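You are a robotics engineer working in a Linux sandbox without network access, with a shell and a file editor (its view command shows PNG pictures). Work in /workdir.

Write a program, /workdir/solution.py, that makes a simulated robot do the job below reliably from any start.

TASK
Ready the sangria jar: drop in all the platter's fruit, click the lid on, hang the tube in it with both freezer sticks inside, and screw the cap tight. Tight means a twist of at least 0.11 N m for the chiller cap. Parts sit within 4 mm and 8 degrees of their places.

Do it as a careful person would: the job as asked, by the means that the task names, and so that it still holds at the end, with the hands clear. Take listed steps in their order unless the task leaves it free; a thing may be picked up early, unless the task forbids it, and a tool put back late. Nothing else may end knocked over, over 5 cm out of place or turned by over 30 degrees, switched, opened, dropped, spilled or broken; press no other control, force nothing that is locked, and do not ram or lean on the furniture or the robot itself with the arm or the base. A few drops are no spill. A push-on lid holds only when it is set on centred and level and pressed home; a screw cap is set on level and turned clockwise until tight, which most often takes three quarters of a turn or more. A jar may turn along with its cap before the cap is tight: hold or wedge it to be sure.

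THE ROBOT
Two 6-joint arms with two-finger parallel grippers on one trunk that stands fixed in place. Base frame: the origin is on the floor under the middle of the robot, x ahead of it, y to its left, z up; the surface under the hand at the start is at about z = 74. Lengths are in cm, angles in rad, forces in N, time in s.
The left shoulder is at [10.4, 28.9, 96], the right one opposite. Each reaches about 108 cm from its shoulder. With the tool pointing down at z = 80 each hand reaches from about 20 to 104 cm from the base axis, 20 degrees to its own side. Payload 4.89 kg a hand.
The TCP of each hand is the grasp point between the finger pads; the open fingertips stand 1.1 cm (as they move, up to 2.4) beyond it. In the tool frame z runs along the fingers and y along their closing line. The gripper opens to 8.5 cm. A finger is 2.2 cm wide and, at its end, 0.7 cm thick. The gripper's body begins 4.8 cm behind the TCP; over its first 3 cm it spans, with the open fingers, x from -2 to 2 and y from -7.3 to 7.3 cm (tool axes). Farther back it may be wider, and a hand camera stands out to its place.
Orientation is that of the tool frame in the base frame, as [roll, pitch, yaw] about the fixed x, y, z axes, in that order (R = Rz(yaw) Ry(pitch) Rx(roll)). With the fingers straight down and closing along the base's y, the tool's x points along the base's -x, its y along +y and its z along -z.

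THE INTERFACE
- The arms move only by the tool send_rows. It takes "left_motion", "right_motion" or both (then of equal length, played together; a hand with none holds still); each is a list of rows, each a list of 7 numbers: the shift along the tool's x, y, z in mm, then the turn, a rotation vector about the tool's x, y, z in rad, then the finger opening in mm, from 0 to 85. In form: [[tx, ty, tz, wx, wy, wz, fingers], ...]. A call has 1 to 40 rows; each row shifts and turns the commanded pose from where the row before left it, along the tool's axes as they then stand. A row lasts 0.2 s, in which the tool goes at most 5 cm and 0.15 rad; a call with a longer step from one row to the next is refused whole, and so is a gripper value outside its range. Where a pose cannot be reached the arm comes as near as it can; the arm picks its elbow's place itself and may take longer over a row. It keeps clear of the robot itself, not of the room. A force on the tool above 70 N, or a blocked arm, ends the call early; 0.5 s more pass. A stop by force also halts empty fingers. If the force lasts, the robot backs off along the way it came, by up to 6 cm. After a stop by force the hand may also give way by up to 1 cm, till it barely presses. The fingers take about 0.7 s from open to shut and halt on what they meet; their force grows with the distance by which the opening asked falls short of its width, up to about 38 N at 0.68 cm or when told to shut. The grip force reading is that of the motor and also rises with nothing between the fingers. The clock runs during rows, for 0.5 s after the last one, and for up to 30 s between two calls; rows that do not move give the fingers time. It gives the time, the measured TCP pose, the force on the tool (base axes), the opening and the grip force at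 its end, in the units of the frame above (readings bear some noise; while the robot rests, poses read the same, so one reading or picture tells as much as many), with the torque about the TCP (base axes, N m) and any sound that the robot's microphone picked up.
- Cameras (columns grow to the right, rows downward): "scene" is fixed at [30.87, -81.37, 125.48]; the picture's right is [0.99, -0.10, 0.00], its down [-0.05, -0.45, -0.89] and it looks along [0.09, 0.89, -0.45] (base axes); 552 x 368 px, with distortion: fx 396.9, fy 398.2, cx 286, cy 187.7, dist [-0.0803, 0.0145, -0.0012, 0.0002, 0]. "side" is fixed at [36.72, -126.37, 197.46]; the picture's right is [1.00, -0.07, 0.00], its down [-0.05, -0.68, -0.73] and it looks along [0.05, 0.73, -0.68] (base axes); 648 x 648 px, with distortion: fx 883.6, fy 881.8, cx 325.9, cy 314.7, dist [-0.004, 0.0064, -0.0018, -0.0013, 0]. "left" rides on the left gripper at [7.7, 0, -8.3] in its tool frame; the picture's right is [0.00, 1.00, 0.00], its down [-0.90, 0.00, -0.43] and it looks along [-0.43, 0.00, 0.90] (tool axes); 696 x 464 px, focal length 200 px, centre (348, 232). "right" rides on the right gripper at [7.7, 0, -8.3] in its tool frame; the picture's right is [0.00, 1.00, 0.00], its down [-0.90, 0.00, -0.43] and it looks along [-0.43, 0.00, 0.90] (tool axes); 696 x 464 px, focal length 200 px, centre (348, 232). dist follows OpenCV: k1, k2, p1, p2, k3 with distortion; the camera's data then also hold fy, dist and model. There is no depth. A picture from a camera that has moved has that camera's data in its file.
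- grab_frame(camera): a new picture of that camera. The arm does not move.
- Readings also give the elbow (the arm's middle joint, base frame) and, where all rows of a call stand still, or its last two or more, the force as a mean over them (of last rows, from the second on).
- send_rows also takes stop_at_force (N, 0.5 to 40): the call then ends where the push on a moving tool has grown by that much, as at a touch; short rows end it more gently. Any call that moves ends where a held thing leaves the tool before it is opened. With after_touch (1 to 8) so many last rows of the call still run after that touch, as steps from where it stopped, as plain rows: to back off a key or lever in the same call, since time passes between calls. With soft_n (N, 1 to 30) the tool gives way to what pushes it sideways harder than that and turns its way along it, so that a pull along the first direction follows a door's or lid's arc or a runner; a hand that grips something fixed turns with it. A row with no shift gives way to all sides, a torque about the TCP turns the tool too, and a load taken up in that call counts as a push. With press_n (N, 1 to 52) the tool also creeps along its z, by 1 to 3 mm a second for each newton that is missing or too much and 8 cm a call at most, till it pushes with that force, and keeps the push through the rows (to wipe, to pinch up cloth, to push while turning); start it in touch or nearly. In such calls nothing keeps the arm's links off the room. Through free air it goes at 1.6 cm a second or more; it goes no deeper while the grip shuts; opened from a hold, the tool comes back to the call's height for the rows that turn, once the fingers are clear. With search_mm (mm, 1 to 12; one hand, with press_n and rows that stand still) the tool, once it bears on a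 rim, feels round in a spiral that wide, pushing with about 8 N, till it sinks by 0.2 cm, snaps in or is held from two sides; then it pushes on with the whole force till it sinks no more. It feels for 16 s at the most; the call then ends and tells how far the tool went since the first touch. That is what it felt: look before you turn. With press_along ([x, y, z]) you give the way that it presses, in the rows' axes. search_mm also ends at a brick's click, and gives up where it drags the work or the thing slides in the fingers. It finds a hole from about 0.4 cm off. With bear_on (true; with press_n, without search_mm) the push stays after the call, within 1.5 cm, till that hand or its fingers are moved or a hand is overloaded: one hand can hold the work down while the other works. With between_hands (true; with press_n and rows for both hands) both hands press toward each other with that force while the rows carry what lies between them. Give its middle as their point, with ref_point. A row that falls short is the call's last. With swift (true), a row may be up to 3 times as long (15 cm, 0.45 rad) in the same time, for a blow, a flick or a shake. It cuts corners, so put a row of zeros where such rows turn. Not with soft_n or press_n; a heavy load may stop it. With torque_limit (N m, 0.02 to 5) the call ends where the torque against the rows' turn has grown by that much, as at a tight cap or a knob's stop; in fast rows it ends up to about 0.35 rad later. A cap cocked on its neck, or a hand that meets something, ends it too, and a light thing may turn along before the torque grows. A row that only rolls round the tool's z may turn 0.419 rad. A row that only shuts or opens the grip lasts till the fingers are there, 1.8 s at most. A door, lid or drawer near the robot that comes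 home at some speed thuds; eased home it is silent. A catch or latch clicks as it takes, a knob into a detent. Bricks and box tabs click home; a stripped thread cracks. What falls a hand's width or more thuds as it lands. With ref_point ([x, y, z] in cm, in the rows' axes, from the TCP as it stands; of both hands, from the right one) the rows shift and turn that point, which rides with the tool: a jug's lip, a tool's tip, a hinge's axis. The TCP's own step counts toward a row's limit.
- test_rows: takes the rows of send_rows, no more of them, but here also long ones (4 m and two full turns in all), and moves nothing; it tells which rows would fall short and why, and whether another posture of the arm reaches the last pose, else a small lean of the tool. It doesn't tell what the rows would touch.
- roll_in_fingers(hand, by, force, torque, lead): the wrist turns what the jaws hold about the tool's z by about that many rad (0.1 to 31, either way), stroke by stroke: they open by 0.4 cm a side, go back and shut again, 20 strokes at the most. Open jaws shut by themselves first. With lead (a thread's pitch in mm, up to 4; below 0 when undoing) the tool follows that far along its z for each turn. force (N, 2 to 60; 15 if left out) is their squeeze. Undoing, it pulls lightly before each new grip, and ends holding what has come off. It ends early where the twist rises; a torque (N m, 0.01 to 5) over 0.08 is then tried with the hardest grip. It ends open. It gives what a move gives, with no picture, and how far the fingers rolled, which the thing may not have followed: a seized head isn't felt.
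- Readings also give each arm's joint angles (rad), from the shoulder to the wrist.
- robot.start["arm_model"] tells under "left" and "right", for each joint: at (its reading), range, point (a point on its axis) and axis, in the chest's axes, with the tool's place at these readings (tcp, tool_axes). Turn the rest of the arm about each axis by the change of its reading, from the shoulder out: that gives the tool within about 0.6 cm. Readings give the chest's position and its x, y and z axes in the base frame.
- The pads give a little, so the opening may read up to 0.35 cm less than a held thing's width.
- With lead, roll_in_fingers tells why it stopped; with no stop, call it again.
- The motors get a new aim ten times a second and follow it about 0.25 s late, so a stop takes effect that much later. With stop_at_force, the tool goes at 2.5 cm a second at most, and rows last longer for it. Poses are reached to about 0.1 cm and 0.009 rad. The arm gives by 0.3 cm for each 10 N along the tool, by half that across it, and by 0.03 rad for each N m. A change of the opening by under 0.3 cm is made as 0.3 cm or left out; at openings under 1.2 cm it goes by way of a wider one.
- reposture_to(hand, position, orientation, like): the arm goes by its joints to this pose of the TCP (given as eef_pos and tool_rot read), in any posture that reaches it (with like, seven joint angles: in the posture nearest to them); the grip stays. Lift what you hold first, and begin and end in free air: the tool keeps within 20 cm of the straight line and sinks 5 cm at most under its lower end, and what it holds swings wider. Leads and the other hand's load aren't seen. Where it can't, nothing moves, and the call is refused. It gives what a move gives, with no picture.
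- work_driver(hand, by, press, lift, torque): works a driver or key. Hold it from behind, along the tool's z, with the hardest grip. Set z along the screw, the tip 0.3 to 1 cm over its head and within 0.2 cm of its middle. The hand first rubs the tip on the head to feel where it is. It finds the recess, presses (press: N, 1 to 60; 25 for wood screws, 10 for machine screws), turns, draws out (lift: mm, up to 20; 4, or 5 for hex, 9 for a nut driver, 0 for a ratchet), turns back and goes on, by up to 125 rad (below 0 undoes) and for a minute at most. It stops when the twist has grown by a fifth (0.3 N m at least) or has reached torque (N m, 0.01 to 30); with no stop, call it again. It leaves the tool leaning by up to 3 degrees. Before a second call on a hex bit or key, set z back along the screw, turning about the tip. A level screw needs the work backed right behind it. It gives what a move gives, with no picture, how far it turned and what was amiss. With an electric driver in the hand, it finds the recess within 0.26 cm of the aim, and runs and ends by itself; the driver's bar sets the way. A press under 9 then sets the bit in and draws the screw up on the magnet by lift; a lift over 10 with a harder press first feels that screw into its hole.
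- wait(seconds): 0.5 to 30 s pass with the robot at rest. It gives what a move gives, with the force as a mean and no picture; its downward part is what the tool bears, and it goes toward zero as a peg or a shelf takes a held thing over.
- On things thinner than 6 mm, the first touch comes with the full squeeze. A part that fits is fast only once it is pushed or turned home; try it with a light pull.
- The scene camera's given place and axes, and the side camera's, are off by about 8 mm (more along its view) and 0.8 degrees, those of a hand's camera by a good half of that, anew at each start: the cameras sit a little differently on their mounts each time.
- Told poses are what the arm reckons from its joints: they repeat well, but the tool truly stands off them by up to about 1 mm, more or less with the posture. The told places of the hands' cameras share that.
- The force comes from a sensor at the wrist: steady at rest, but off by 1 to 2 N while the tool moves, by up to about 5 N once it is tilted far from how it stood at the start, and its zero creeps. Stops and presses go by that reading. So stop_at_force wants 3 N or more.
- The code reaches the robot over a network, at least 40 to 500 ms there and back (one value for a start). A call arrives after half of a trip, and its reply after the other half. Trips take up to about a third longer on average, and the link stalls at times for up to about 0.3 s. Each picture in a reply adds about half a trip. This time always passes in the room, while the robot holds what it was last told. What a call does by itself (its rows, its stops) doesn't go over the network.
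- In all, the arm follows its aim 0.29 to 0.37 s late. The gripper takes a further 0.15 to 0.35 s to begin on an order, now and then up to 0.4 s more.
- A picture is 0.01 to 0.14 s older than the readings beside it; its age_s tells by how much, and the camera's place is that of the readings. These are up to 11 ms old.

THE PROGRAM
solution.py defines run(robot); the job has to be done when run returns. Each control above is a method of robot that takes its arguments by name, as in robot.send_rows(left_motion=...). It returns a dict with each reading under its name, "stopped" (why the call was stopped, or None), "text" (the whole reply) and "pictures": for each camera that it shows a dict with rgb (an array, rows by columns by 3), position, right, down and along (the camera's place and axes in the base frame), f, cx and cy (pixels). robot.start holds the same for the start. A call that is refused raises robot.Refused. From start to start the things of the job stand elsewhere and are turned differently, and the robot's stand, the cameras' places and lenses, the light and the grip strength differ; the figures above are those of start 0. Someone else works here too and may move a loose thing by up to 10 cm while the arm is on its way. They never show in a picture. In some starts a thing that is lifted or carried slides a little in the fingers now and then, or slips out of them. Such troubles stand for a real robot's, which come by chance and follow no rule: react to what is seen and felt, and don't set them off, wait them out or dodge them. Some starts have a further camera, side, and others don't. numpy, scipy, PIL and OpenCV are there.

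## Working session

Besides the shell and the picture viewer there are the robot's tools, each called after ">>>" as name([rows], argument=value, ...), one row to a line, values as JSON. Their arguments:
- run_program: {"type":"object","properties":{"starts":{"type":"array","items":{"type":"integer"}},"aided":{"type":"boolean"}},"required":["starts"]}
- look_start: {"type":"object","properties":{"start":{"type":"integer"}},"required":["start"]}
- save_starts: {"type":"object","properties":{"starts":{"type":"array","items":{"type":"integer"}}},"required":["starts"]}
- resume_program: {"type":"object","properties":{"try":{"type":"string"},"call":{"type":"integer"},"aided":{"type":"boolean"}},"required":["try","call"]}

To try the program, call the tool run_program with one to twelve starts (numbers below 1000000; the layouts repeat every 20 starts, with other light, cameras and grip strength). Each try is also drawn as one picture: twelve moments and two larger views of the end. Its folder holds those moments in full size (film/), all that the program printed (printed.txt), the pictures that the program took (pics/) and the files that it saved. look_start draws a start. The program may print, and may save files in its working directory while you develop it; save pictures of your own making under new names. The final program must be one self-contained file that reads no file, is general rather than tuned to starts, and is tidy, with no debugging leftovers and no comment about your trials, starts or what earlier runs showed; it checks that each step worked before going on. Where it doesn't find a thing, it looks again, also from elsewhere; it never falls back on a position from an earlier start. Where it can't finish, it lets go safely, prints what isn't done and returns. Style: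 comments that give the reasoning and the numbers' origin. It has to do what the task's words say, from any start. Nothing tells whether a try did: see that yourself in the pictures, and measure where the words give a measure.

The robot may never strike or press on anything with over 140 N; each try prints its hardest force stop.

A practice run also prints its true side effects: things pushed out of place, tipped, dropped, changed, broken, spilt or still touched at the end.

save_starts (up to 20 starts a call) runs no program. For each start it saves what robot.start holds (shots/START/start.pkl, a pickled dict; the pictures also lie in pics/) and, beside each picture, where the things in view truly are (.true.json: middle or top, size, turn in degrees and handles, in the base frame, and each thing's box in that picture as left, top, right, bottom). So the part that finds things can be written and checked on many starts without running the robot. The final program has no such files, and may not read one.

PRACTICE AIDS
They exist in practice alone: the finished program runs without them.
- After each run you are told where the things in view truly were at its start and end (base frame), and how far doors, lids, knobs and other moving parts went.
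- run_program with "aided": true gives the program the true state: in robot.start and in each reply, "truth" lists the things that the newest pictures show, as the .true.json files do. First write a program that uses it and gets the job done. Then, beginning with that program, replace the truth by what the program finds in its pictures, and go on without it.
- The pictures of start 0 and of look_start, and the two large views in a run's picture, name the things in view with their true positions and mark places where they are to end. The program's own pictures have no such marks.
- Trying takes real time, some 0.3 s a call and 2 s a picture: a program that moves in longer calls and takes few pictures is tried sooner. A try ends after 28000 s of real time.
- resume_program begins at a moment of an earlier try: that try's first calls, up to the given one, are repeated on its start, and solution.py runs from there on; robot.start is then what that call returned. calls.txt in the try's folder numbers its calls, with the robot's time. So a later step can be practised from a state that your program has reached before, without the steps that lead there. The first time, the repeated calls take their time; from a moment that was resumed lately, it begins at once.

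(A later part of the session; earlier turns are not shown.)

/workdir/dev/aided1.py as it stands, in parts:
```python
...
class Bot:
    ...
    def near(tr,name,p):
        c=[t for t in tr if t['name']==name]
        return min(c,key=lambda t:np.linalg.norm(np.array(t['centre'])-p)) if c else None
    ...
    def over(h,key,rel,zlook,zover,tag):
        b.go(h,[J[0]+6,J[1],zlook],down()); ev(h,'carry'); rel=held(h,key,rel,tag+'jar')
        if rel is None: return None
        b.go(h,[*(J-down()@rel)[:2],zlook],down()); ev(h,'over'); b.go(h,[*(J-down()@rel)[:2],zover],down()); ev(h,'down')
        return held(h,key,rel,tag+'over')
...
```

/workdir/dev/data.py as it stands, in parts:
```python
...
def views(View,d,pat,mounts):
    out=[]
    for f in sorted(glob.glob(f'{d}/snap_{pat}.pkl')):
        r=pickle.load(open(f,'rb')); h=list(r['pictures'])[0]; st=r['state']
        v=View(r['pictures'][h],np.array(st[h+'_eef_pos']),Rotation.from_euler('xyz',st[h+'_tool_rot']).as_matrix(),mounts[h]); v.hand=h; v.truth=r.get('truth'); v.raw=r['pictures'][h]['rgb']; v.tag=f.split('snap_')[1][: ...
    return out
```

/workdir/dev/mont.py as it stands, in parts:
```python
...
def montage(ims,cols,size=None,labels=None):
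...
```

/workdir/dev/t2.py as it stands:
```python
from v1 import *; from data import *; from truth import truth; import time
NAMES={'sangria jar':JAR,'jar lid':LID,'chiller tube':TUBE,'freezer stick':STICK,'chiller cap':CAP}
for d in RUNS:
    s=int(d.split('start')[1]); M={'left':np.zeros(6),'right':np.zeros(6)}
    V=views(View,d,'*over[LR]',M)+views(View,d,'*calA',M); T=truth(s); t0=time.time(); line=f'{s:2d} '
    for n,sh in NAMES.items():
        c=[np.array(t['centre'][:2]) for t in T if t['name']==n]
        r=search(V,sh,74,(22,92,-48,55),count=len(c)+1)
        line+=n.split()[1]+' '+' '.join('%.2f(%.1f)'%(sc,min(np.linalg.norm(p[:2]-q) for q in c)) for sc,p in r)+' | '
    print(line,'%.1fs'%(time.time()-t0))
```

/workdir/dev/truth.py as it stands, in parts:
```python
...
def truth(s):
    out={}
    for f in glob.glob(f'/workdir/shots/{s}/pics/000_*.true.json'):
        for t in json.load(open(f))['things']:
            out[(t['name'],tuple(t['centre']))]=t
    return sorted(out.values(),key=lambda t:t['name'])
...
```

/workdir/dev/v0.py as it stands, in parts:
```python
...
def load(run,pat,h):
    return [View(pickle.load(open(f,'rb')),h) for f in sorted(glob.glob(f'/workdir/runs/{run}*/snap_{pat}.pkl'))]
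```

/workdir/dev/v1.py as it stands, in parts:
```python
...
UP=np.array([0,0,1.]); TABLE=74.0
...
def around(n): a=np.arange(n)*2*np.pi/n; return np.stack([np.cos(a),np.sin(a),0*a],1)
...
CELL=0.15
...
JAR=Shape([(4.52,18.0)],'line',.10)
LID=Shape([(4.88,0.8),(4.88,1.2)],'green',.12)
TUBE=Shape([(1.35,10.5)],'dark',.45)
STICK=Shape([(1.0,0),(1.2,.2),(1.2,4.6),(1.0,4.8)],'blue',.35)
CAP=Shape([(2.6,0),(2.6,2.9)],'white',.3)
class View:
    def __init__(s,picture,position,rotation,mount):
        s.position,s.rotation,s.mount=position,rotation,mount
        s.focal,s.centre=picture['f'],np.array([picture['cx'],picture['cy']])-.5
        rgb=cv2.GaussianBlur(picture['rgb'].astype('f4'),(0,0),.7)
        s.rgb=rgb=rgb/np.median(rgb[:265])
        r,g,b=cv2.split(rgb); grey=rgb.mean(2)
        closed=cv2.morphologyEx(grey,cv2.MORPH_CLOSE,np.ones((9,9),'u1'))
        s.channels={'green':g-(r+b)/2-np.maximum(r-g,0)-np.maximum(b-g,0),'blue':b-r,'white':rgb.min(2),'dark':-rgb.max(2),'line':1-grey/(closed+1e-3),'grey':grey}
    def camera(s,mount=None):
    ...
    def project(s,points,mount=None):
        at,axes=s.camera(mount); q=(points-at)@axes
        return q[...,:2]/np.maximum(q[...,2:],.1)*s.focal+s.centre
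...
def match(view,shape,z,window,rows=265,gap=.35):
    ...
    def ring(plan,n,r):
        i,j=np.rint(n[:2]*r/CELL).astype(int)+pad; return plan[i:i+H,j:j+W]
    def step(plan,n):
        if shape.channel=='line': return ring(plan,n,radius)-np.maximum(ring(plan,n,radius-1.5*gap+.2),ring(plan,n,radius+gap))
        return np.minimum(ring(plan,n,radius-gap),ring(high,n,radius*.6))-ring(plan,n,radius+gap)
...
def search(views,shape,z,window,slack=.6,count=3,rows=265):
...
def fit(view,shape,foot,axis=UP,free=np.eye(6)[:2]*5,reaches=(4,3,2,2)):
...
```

View /workdir/dev/a.png

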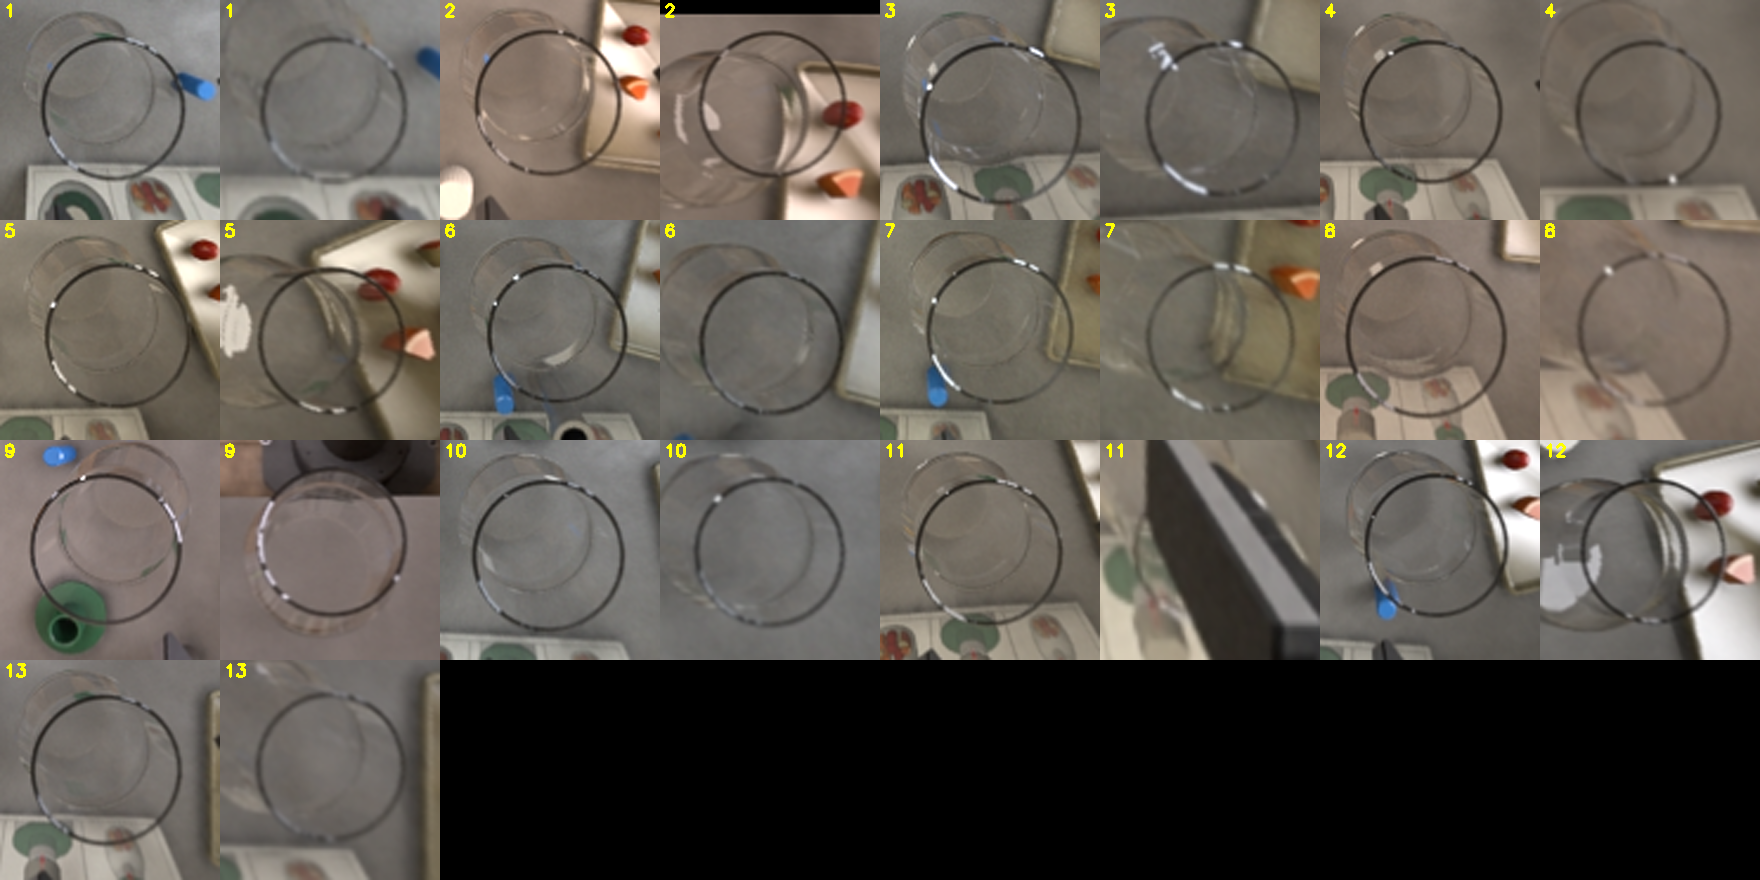

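```bash
cd /workdir/dev; python - <<'E'
s=open('v1.py').read()
s=s.replace("closed=cv2.morphologyEx(grey,cv2.MORPH_CLOSE,np.ones((9,9),'u1'))","level=cv2.medianBlur(np.clip(grey*64,1,255).astype('u1'),11).astype('f4')/64")
s=s.replace("'line':1-grey/(closed+1e-3)","'line':np.abs(np.minimum(grey/level,1.3)-1)")
s=s.replace("return ring(plan,n,radius)-np.maximum(ring(plan,n,radius-1.5*gap+.2),ring(plan,n,radius+gap))","return ring(plan,n,radius)-np.minimum(ring(plan,n,radius-gap),ring(plan,n,radius+gap))")
s+='''
def locate(view,shape,near,span=1.5,rows=265):
    sc,p=search([view],shape,near[2],(near[0]-span,near[0]+span,near[1]-span,near[1]+span),slack=0,count=1,rows=rows)[0]
    if sc<.4: return None,sc,0,0
    foot,_,support,grow=fit(view,shape,p)
    return (foot if support>.45 else None),sc,support,grow
def calibrate(views,things,mount):
    feet=np.array([p for s,p in things]); tops=np.array([UP*s.rings[-1][1] for s,p in things])
    for span in (2.0,.8):
        seen=[]
        for v in views:
            for i,(shape,_) in enumerate(things):
                u=v.project(feet[i]+tops[i])
                if not(20<u[0]<676 and 20<u[1]<255): continue
                p,*q=locate(v,shape,feet[i],span)
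                if p is not None: seen.append((v,i,v.project(p+tops[i])))
        def misfit(x):
            P=feet+tops; P[:,:2]=x[6:].reshape(-1,2)
            return np.concatenate([v.project(P[i],x[:6])-uv for v,i,uv in seen]+[x[:3]/.5*.3,x[3:6]/.01*.3,(x[6:]-feet[:,:2].ravel())*.01])
        r=least_squares(misfit,np.r_[mount,feet[:,:2].ravel()],loss='cauchy',f_scale=span/2,x_scale='jac')
        mount[:]=r.x[:6]; feet[:,:2]=r.x[6:].reshape(-1,2)
    return feet,np.linalg.norm(r.fun[:2*len(seen)].reshape(-1,2),axis=1),[i for v,i,_ in seen]
'''
open('v1.py','w').write(s)
E
python t2.py | cut -c1-30 | paste - - - -
cat > t4.py <<'E'
from v1 import *; from data import *; from truth import truth; import time,sys
NAMES={'sangria jar':JAR,'jar lid':LID,'chiller tube':TUBE,'freezer stick':STICK,'chiller cap':CAP}
MM={}
for d in RUNS:
    s=int(d.split('start')[1]); M={'left':np.zeros(6),'right':np.zeros(6)}
    V=views(View,d,'*over[LR]',M)+views(View,d,'*cal[AB]',M); T=[t for t in truth(s) if t['name'] in NAMES]
    if s==9: [t for t in T if 'sang' in t['name']][0]['centre']=[41.2,-20.9,83]
    things=[(NAMES[t['name']],np.array([*t['centre'][:2],74])+[.3,-.3,0]) for t in T]
    for h in M:
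        t0=time.time(); feet,res,ids=calibrate([v for v in V if v.hand==h],things,M[h])
        print(s,h[0],M[h][:3],np.degrees(M[h][3:]),'n',np.bincount(ids,minlength=6),'res %.2f %.2f'%(np.median(res),np.percentile(res,90)),'err',np.linalg.norm(feet[:,:2]-[t['centre'][:2] for t in T],axis=1),'%.1fs'%(time.time()-t0))
    MM[s]=M
pickle.dump(MM,open('mounts.pkl','wb'))
E
python t4.py
```

```text
 1 jar 0.87(0.2) 0.45(11.0) | 	 2 jar 0.77(0.1) 0.43(26.7) | 	 3 jar 0.70(0.0) 0.47(15.1) | 	 4 jar 0.80(0.1) 0.42(8.6) | l
 5 jar 0.86(0.1) 0.53(17.0) | 	 6 jar 0.80(0.3) 0.49(23.6) | 	 7 jar 0.86(0.2) 0.41(17.5) | 	 8 jar 0.71(0.0) 0.45(23.2) | 
 9 jar 0.60(0.5) 0.50(8.2) | l	10 jar 0.71(0.3) 0.38(23.8) | 	11 jar 0.94(0.0) 0.46(14.7) | 	12 jar 0.86(0.2) 0.40(28.6) | 
13 jar 0.78(0.1) 0.36(18.2) | 			
1 l [ 0.29 -0.16 -0.19] [0.35 0.3  0.22] n [2 5 5 6 7 6] res 0.18 0.58 err [0.19 0.11 0.1  0.11 0.09 0.09] 0.8s
1 r [ 0.04 -0.07 -0.36] [ 0.24 -0.25  0.28] n [2 5 5 6 7 7] res 0.21 0.40 err [0.16 0.11 0.09 0.11 0.12 0.06] 0.6s
2 l [ 0.47 -0.25 -0.44] [ 0.3  -0.11  0.16] n [6 2 2 4 6 7] res 0.18 0.29 err [0.08 0.05 0.   0.05 0.07 0.05] 0.5s
2 r [-0.55 -0.09 -0.16] [ 0.27 -0.2  -0.04] n [6 2 3 4 6 7] res 0.16 0.27 err [0.06 0.12 0.09 0.1  0.05 0.06] 0.9s
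3 l [-0.49  0.41 -0.  ] [0.59 0.08 0.22] n [4 3 8 2 6 6] res 0.21 0.41 err [0.05 0.12 0.05 0.07 0.07 0.02] 0.8s
3 r [ 0.04 -0.11  1.29] [ 0.04  0.35 -0.03] n [4 3 8 2 6 6] res 0.17 0.35 err [0.05 0.04 0.1  0.04 0.05 0.1 ] 0.5s
4 l [ 0.39 -0.21 -0.74] [-0.18  0.33  0.21] n [6 5 7 1 8 7] res 0.24 0.43 err [0.13 0.13 0.14 0.25 0.16 0.11] 1.2s
4 r [ 0.19 -0.11 -0.42] [0.02 0.25 0.01] n [6 5 7 2 8 7] res 0.16 0.36 err [0.1  0.1  0.08 0.1  0.1  0.09] 0.6s
5 l [ 0.14  0.28 -0.01] [ 0.19 -0.16 -0.41] n [6 2 5 1 8 7] res 0.16 0.32 err [0.07 0.06 0.12 0.07 0.07 0.12] 0.6s
5 r [ 0.53 -0.08 -0.19] [ 0.32 -0.16  0.  ] n [5 2 5 2 8 7] res 0.24 0.33 err [0.08 0.03 0.06 0.02 0.05 0.07] 0.6s
6 l [-0.08 -0.23  0.08] [-0.14  0.22  0.63] n [7 5 6 6 4 7] res 0.21 0.56 err [0.1  0.02 0.07 0.11 0.14 0.04] 0.5s
6 r [ 0.73 -0.1  -0.84] [ 0.43 -0.37 -0.18] n [7 4 6 6 4 7] res 0.19 0.40 err [0.09 0.11 0.08 0.03 0.09 0.08] 1.2s
7 l [0.08 0.02 0.14] [0.09 0.19 0.14] n [3 0 3 5 8 7] res 0.22 0.40 err [0.14 0.42 0.09 0.05 0.05 0.09] 0.4s
7 r [ 0.32 -0.39  0.04] [-0.21 -0.02 -0.4 ] n [3 1 4 5 8 7] res 0.22 0.41 err [0.19 0.12 0.09 0.12 0.1  0.09] 0.5s
8 l [-0.09  0.02  0.4 ] [-0.16 -0.06 -0.81] n [4 6 4 8 6 6] res 0.17 0.34 err [0.03 0.07 0.18 0.03 0.13 0.09] 0.6s
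8 r [-0.62  0.35  1.22] [0.   0.51 0.16] n [3 6 4 8 6 6] res 0.14 0.39 err [0.15 0.03 0.01 0.11 0.05 0.03] 0.7s
9 l [ 0.15  0.26 -0.41] [-0.17  0.03  0.17] n [6 5 6 3 6 5] res 0.28 0.63 err [0.21 0.24 0.23 0.14 0.25 0.18] 0.7s
9 r [-0.5   0.03  0.4 ] [-0.02 -0.17  0.1 ] n [6 5 7 3 6 2] res 0.18 0.38 err [0.1  0.05 0.02 0.14 0.12 0.07] 0.6s
10 l [ 0.2  -0.45 -0.97] [0.31 0.2  0.34] n [8 2 8 3 7 6] res 0.17 0.37 err [0.01 0.1  0.1  0.04 0.09 0.04] 0.9s
10 r [-0.2   0.27  0.44] [ 0.2  -0.07 -0.11] n [7 3 8 3 7 6] res 0.16 0.33 err [0.09 0.02 0.07 0.09 0.05 0.08] 0.8s
11 l [-0.26  0.11  0.27] [-0.02 -0.25  0.39] n [3 1 5 1 7 6] res 0.10 0.31 err [0.07 0.03 0.07 0.09 0.02 0.01] 0.6s
11 r [-0.03  0.15 -0.01] [-0.07 -0.03 -0.28] n [4 2 5 1 7 6] res 0.13 0.30 err [0.11 0.08 0.07 0.04 0.01 0.03] 0.4s
12 l [ 0.01 -0.43 -0.07] [ 0.17 -0.12  0.13] n [8 2 7 7 5 7] res 0.20 0.35 err [0.11 0.06 0.03 0.1  0.04 0.05] 0.7s
12 r [ 0.   -0.45 -0.37] [ 0.35 -0.18  0.5 ] n [8 3 7 7 5 7] res 0.19 0.42 err [0.01 0.1  0.14 0.19 0.1  0.05] 0.7s
13 l [-0.03 -0.03  0.03] [0.6  0.28 0.09] n [6 1 5 2 8 7] res 0.20 0.52 err [0.06 0.08 0.04 0.08 0.05 0.04] 0.6s
13 r [-0.52  0.17  0.36] [-0.06  0.23 -0.27] n [6 2 5 2 8 7] res 0.15 0.29 err [0.11 0.14 0.05 0.05 0.04 0.06] 0.6s
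```

```bash
cd /workdir/dev; cat > t5.py <<'E'
from v1 import *; from data import *; from truth import truth; import time,sys
MM=pickle.load(open('mounts.pkl','rb'))
P={'lid':('jar lid',LID,1.6),'tube':('chiller tube',TUBE,5.3),'stick':('freezer stick',STICK,2.4),'cap':('chiller cap',CAP,1.45)}
def near(v,name,p): return min([t for t in v.truth if t['name']==name],key=lambda t:np.linalg.norm(t['centre']-p))
for tag,(name,sh,hc) in P.items():
  rows=[]
  for d in RUNS:
    s=int(d.split('start')[1]); M=MM[s]
    A=[views(View,d,f'*{tag}{w}',M) for w in('hover','low','jar','over')]
    if s==9 and tag in('stick','cap') or s==1 and tag=='lid': continue
    for hv,lo,ja,ov in zip(*A):
        c=np.array([*near(lo,name,lo.position)['centre'][:2],74.])
        ph,sch,suh,gh=locate(hv,sh,c,rows=340); pl,scl,sul,gl=locate(lo,sh,c,rows=340)
        if ph is None or pl is None: print('miss',s,tag,sch,suh,scl,sul); continue
        rel=lo.rotation.T@(pl-lo.position); ax=lo.rotation.T@UP
        R=ja.rotation; free=np.array([[*R[:,0]*.3,0,0,0],[*R[:,1]*.3,0,0,0],[*R[:,2]*.3,0,0,0],[0,0,0,*R[:,1]*.03]])
        f,a,su,g=fit(ja,sh,ja.position+R@(rel*[1,0,1]),R@ax,free); r2=R.T@(f-ja.position); a2=R.T@a
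        J=np.array([*near(ja,'sangria jar',ja.position)['centre'][:2],74.])
        pj,scj,suj,gj=locate(ja,JAR,J) if tag=='lid' else locate(ja,LID,J+[0,0,17.2])
        if pj is None: print('missJ',s,tag,scj,suj); continue
        tj=near(ja,name,ja.position)['centre']
        rows.append([*(lo.rotation.T@(ph-pl))[:2],sch,scl,suh,sul,gl,r2[0]-rel[0],r2[1],r2[2]-rel[2],np.degrees(a2[0]-ax[0]),su,g,scj,suj,gj,*((pj-f-a*hc)-(J-tj))[:2]])
  rows=np.array(rows); print(tag,len(rows),'\n      h-l x,y   | sc h,l | sup h,l, grow | inhand dx y dz tilt sup grow | jar sc sup grow | rel err')
  for n,f in(('mean',np.mean),('std',np.std),('min',np.min),('max',np.max)): print('%4s'%n,' '.join('%5.2f'%x for x in f(rows,0)))
E
python t5.py
```

```text
lid 12 
      h-l x,y   | sc h,l | sup h,l, grow | inhand dx y dz tilt sup grow | jar sc sup grow | rel err
mean  0.01 -0.00  1.00  0.85  1.00  0.83  0.10  0.04  0.01 -0.03 -0.26  0.80  0.02  0.74  0.69  0.38 -0.03 -0.02
 std  0.02  0.02  0.00  0.04  0.00  0.02  0.35  0.03  0.01  0.04  0.19  0.03  0.02  0.02  0.02  0.13  0.03  0.05
 min -0.04 -0.03  1.00  0.76  1.00  0.79 -0.24 -0.02 -0.01 -0.13 -0.60  0.75 -0.03  0.70  0.65  0.20 -0.08 -0.08
 max  0.04  0.04  1.00  0.90  1.00  0.85  0.98  0.09  0.03  0.04  0.01  0.84  0.06  0.80  0.72  0.69  0.02  0.11
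tube 12 
      h-l x,y   | sc h,l | sup h,l, grow | inhand dx y dz tilt sup grow | jar sc sup grow | rel err
mean  0.04  0.01  1.00  1.00  0.99  0.98 -0.22  0.02 -0.00  0.06 -0.41  0.96 -0.14  1.00  1.00  0.32 -0.01 -0.01
 std  0.02  0.02  0.00  0.00  0.02  0.02  0.06  0.06  0.03  0.03  0.25  0.03  0.04  0.00  0.00  0.19  0.06  0.05
 min  0.01 -0.03  1.00  1.00  0.91  0.94 -0.33 -0.11 -0.04  0.01 -0.90  0.93 -0.20  1.00  1.00 -0.03 -0.11 -0.08
 max  0.07  0.03  1.00  1.00  1.00  1.00 -0.08  0.15  0.09  0.12  0.02  1.00 -0.06  1.00  1.00  0.55  0.16  0.09
stick 22 
      h-l x,y   | sc h,l | sup h,l, grow | inhand dx y dz tilt sup grow | jar sc sup grow | rel err
mean -0.00  0.01  1.00  1.00  1.00  0.98 -0.32 -0.04  0.03  0.10 -0.08  0.81 -0.17  1.00  1.00  0.32 -0.02 -0.01
 std  0.02  0.02  0.00  0.00  0.01  0.02  0.10  0.02  0.02  0.04  0.43  0.06  0.09  0.00  0.00  0.20  0.04  0.04
 min -0.04 -0.03  1.00  1.00  0.97  0.89 -0.49 -0.07 -0.02  0.05 -0.79  0.72 -0.34  0.99  0.99 -0.02 -0.09 -0.09
 max  0.04  0.06  1.00  1.00  1.00  1.00 -0.11 -0.00  0.07  0.29  1.05  0.90  0.09  1.00  1.00  0.65  0.09  0.08
cap 11 
      h-l x,y   | sc h,l | sup h,l, grow | inhand dx y dz tilt sup grow | jar sc sup grow | rel err
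mean -0.01  0.01  1.00  0.93  0.98  0.83 -0.18 -0.03  0.04  0.02 -0.23  0.64  0.03  0.99  1.00  0.33  0.06 -0.03
 std  0.02  0.02  0.01  0.07  0.03  0.07  0.21  0.04  0.02  0.07  0.21  0.09  0.06  0.02  0.00  0.22  0.04  0.05
 min -0.03 -0.03  0.97  0.82  0.89  0.70 -0.42 -0.10  0.01 -0.15 -0.68  0.53 -0.07  0.94  0.99 -0.10 -0.02 -0.10
 max  0.03  0.04  1.00  1.00  1.00  0.96  0.31  0.03  0.07  0.11  0.11  0.78  0.12  1.00  1.00  0.61  0.14  0.06
```

```bash
cd /workdir/dev; cat >> v1.py <<'E'
def disc(r): return cv2.getStructuringElement(cv2.MORPH_ELLIPSE,(2*round(r/CELL)+1,)*2)
def fruit_mask(view,z,window,rows=265):
    pad=20; big=np.add(window,np.array([-1,1,-1,1])*pad*CELL)
    plan=view.plan(view.rgb/view.tint,z,big,rows); seen=np.isfinite(plan).all(2)
    r,g,b=cv2.split(np.log(np.clip(np.nan_to_num(cv2.blur(np.nan_to_num(plan),(3,3))),.1,9)).astype('f4'))
    def rise(ch): return cv2.morphologyEx(np.where(seen,ch,9).astype('f4'),cv2.MORPH_TOPHAT,disc(2.3))
    warm=r-b
    mask=(warm>.2)&((rise(warm)>.25)|(rise(r)>.3))&seen
    mask=cv2.morphologyEx(cv2.morphologyEx(mask.astype('u1'),cv2.MORPH_CLOSE,disc(.3)),cv2.MORPH_OPEN,disc(.6))
    return mask[pad:-pad,pad:-pad],seen[pad:-pad,pad:-pad],rise(warm)[pad:-pad,pad:-pad],rise(r)[pad:-pad,pad:-pad],warm[pad:-pad,pad:-pad]
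E
cat > t6.py <<'E'
from v1 import *; from data import *; from truth import truth; import time,sys; from mont import *
MM=pickle.load(open('mounts.pkl','rb')); ims=[];lab=[]
for d in RUNS:
    s=int(d.split('start')[1]); M=MM[s]; tint={}
    for v in views(View,d,'*over[LR]',M):
        c=np.nanmedian(v.plan(v.rgb,74,(32,62,-30,10)).reshape(-1,3),0); tint[v.hand]=c/c.mean()
    c=[t['centre'] for t in truth(s) if 'platter' in t['name']][0]; W=(c[0]-15,c[0]+15,c[1]-15,c[1]+15)
    print(s,tint,end=' ')
    for v in views(View,d,'*over[LR]',M)+views(View,d,'*platter',M)[:1]:
        v.tint=tint[v.hand]; m,seen,a,b,w=fruit_mask(v,76.3,W)
        im=np.clip(np.nan_to_num(v.plan(v.rgb/v.tint,76.3,W))*100,0,255).astype('u1')[...,::-1].copy()
        cv2.drawContours(im,cv2.findContours(m,cv2.RETR_LIST,cv2.CHAIN_APPROX_NONE)[0],-1,(255,255,0),1); ims.append(im); lab.append(s)
    ap=[t['centre'] for t in truth(s) if 'apple' in t['name']]
    print([np.round([x[int((p[0]-W[0])/CELL),int((p[1]-W[2])/CELL)] for x in(a,b,w)],2) for p in ap])
cv2.imwrite('a.png',montage(ims,9,(200,200),lab))
E
python t6.py | sed 's/array//g; s/, dtype=float32//g'
```

```text
1 {'left': ([1.03, 0.99, 0.98]), 'right': ([1.02, 1.  , 0.98])} [([0.06, 0.74, 0.22]), ([0.03, 0.64, 0.21])]
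2 {'left': ([1.12, 0.99, 0.89]), 'right': ([1.13, 0.99, 0.88])} [([0.03, 1.  , 0.27]), ([0.03, 0.74, 0.28])]
3 {'left': ([1.04, 1.01, 0.95]), 'right': ([1.04, 1.01, 0.95])} [([0.19, 0.68, 0.29]), ([0.12, 0.68, 0.32])]
4 {'left': ([1.08, 1.  , 0.92]), 'right': ([1.08, 1.  , 0.91])} [([0.06, 0.85, 0.29]), ([0.04, 0.68, 0.28])]
5 {'left': ([1.07, 1.02, 0.91]), 'right': ([1.09, 1.02, 0.89])} [([0.09, 0.83, 0.25]), ([0.07, 0.63, 0.26])]
6 {'left': ([1.12, 1.  , 0.88]), 'right': ([1.03, 1.01, 0.96])} [([0.07, 0.8 , 0.24]), ([0.07, 0.62, 0.26])]
7 {'left': ([1.08, 1.01, 0.91]), 'right': ([1.06, 1.03, 0.92])} [([0.13, 0.74, 0.24]), ([0.11, 0.65, 0.25])]
8 {'left': ([1.08, 1.  , 0.92]), 'right': ([1.12, 0.99, 0.89])} [([0.08, 0.81, 0.21]), ([0.08, 0.57, 0.24])]Traceback (most recent call last):
  File "/workdir/dev/t6.py", line 7, in <module>
    c=[t['centre'] for t in truth(s) if 'platter' in t['name']][0]; W=(c[0]-15,c[0]+15,c[1]-15,c[1]+15)
      ~~~~~~~~~~~~~~~~~~~~~~~~~~~~~~~~~~~~~~~~~~~~~~~~~~~~~~~~~^^^
IndexError: list index out of range
```

View /workdir/dev/a.png

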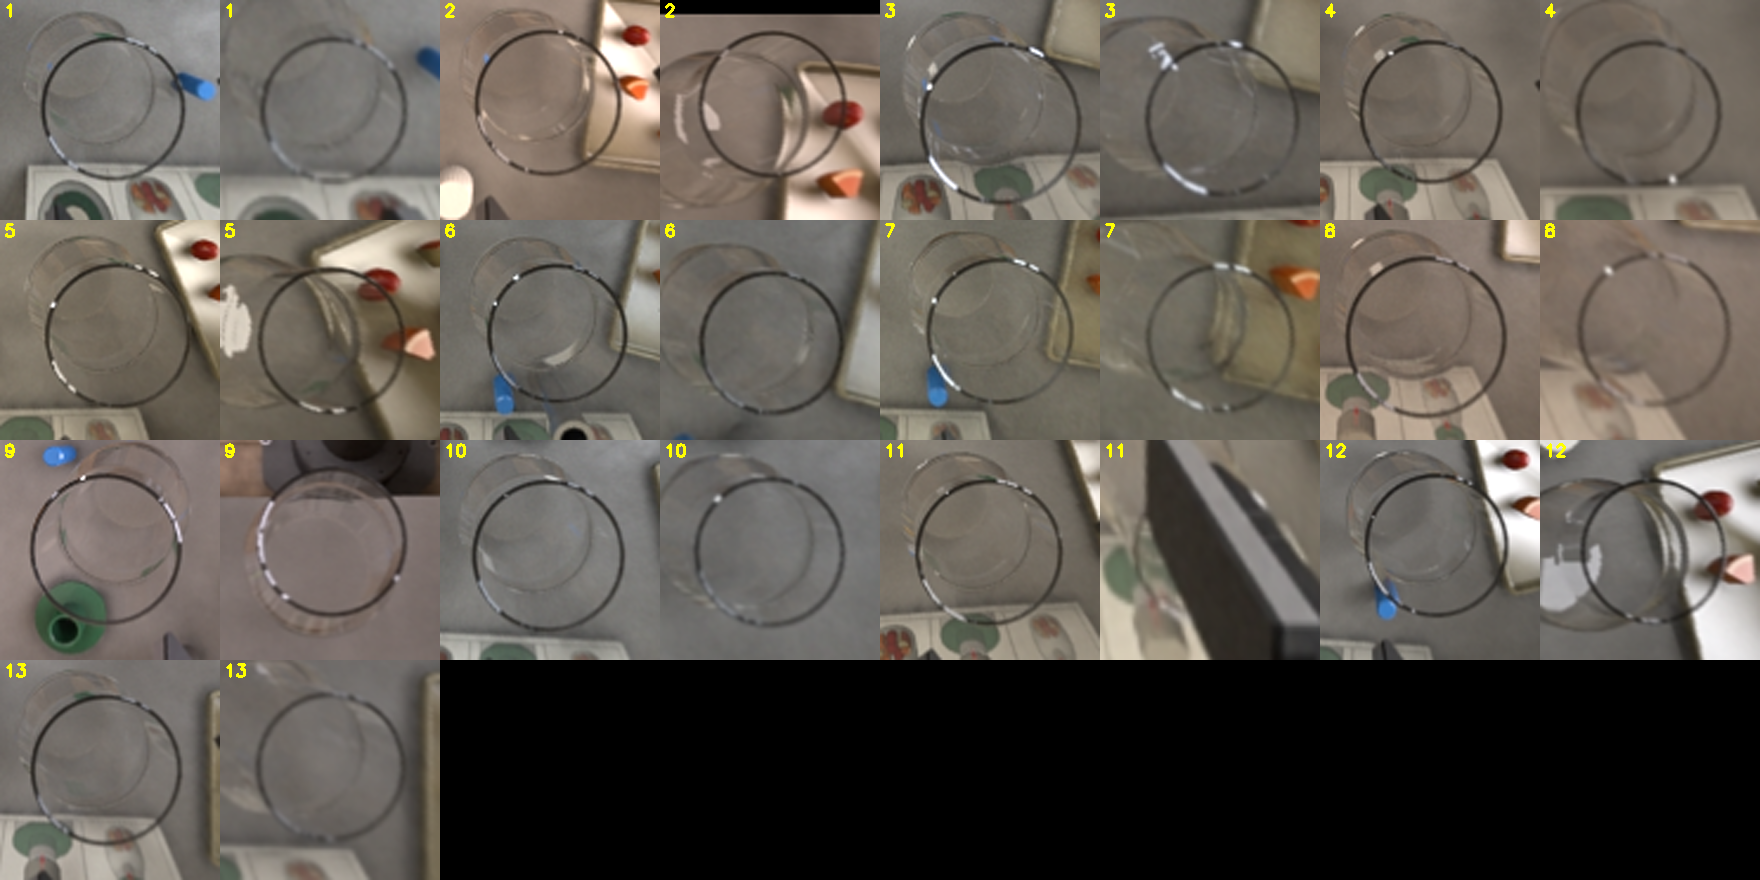

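```bash
cd /workdir/dev; sed -i 's/(warm>.2)&/(warm>.1)\&/' v1.py; python - <<'E'
s=open('t6.py').read()
s=s.replace("c=[t['centre'] for t in truth(s) if 'platter' in t['name']][0]","T=views(View,d,'*overL',M)[0].truth; c=[t['centre'] for t in T if 'platter' in t['name']][0]").replace("print(s,tint,end=' ')","").replace("for t in truth(s) if 'apple'","for t in T if 'apple'").replace("    print([np.round","    ([np.round")
open('t6.py','w').write(s)
E
python t6.py
```

```text
Traceback (most recent call last):
  File "/workdir/dev/t6.py", line 7, in <module>
    T=views(View,d,'*overL',M)[0].truth; c=[t['centre'] for t in T if 'platter' in t['name']][0]; W=(c[0]-15,c[0]+15,c[1]-15,c[1]+15)
                                           ~~~~~~~~~~~~~~~~~~~~~~~~~~~~~~~~~~~~~~~~~~~~~~~~~~^^^
IndexError: list index out of range
```

View /workdir/dev/a.png

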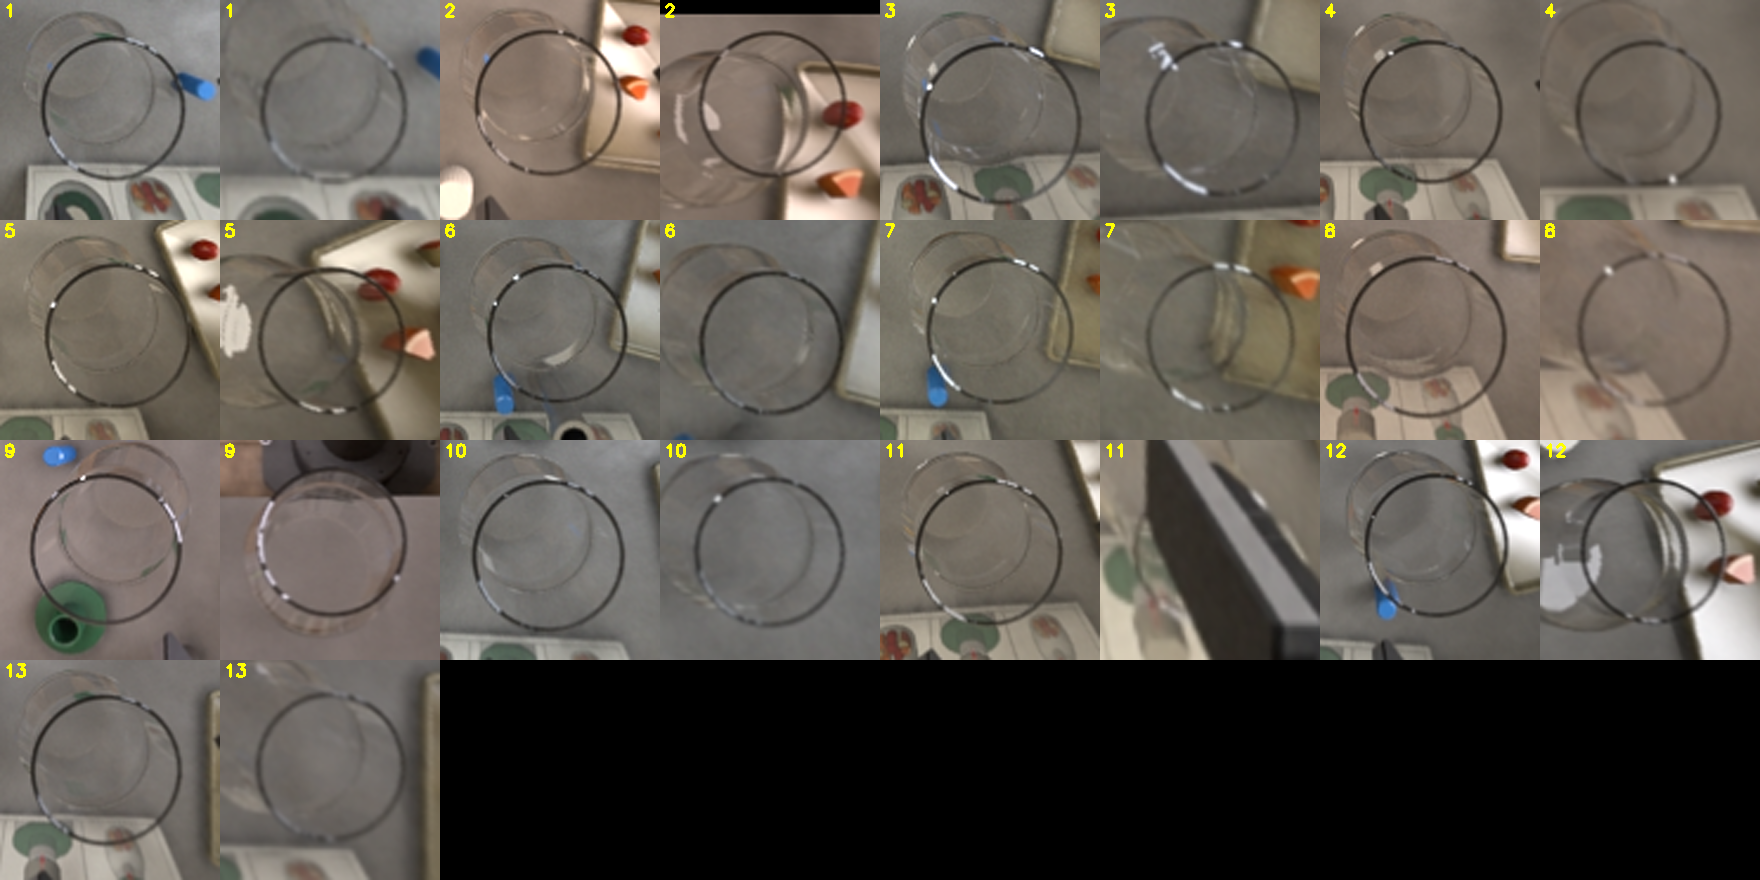

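```bash
cd /workdir/dev; rm a.png; sed -i "s/c=\[t\['centre'\] for t in T if 'platter' in t\['name'\]\]\[0\]/c=np.mean([t['centre'] for t in T if 'chunk' in t['name'] or 'straw' in t['name']],0)/" t6.py; python t6.py
```

```text
(no output)
```

View /workdir/dev/a.png

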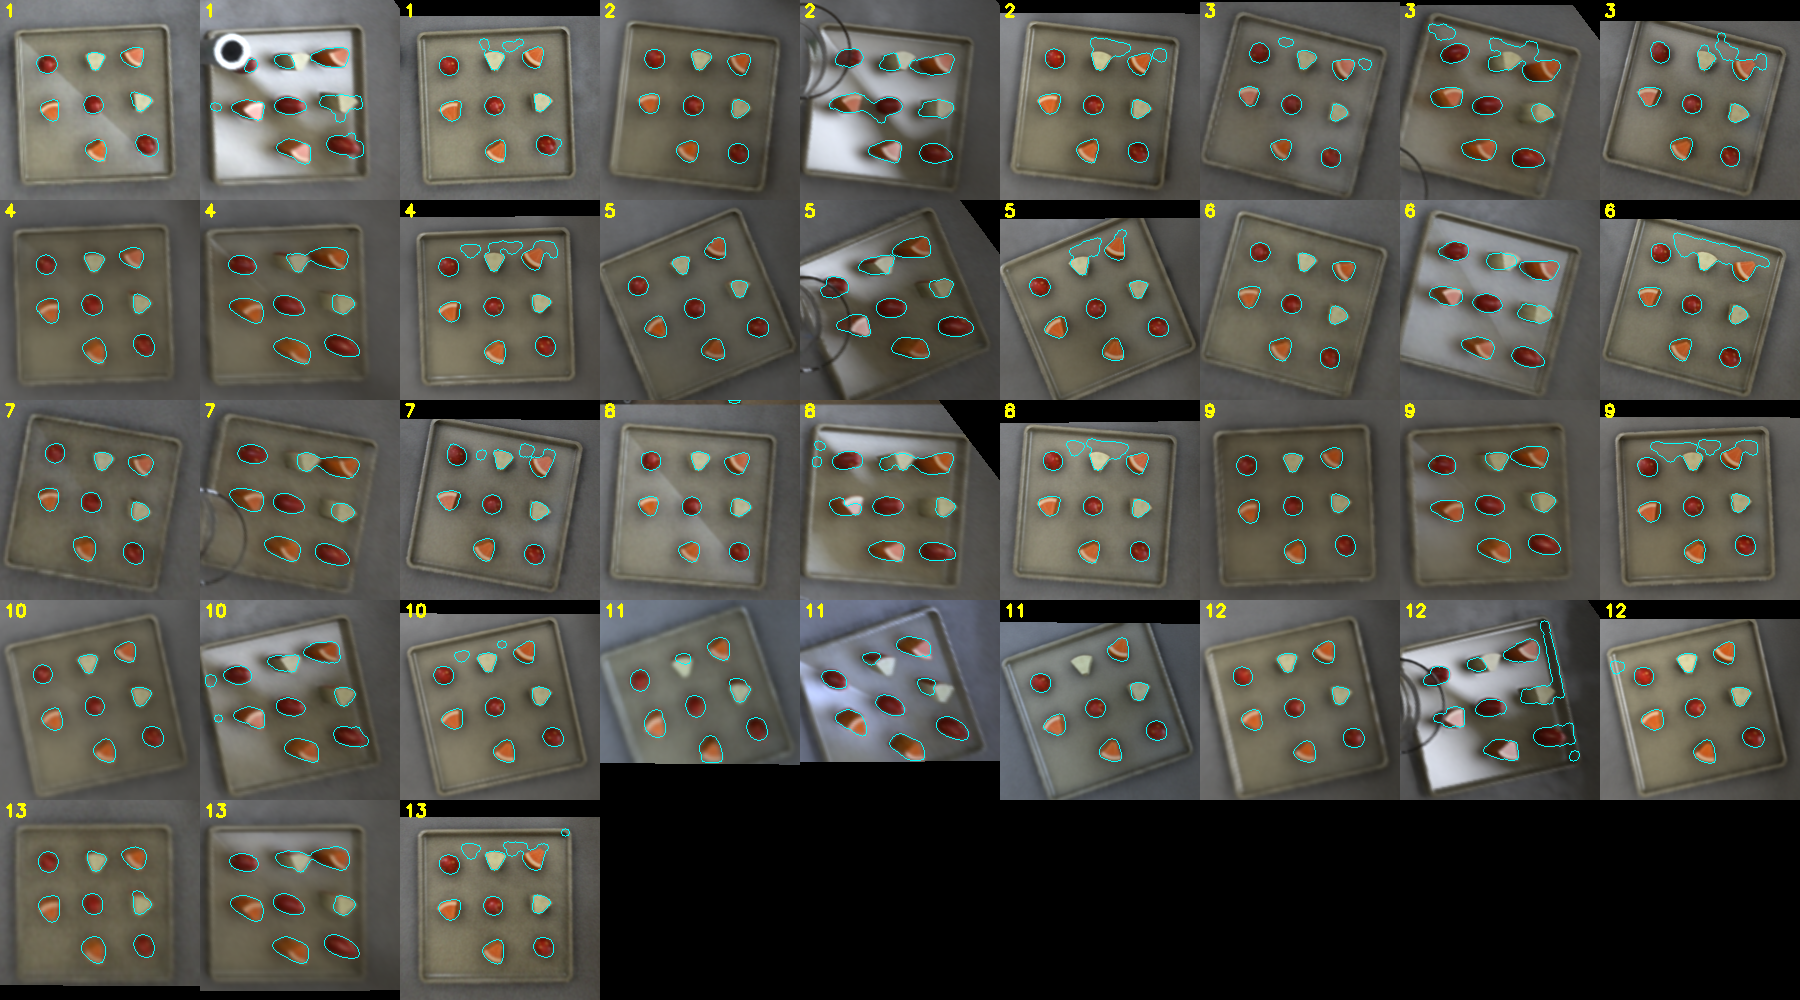

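```bash
cd /workdir/dev; rm a.png; python - <<'E'
s=open('v1.py').read()
s=s.replace("""    def rise(ch): return cv2.morphologyEx(np.where(seen,ch,9).astype('f4'),cv2.MORPH_TOPHAT,disc(2.3))""",
"""    def rise(ch):
        ch=np.clip(np.where(seen,ch,np.median(ch[seen]) if seen.any() else 0)*60+100,0,255).astype('u1')
        return (ch.astype('f4')-np.maximum(cv2.morphologyEx(ch,cv2.MORPH_OPEN,disc(2.3)),cv2.medianBlur(ch,51)))/60""")
s=s.replace("(rise(warm)>.25)|(rise(r)>.3)","(rise(warm)>.22)|(rise(r)>.25)")
open('v1.py','w').write(s)
s=open('t6.py').read()
s=s.replace("c=np.nanmedian(v.plan(v.rgb,74,(32,62,-30,10)).reshape(-1,3),0)","uv=v.project(np.concatenate([around(24)*6+[*t['centre'][:2],74] for t in truth(s) if t['name'].split()[-1] in('jar','lid','tube','stick','cap')])).astype(int); uv=uv[(uv>=0).all(1)&(uv<[696,265]).all(1)]; c=np.median(v.rgb[uv[:,1],uv[:,0]],0)")
open('t6.py','w').write(s)
E
python t6.py
```

```text
(no output)
```

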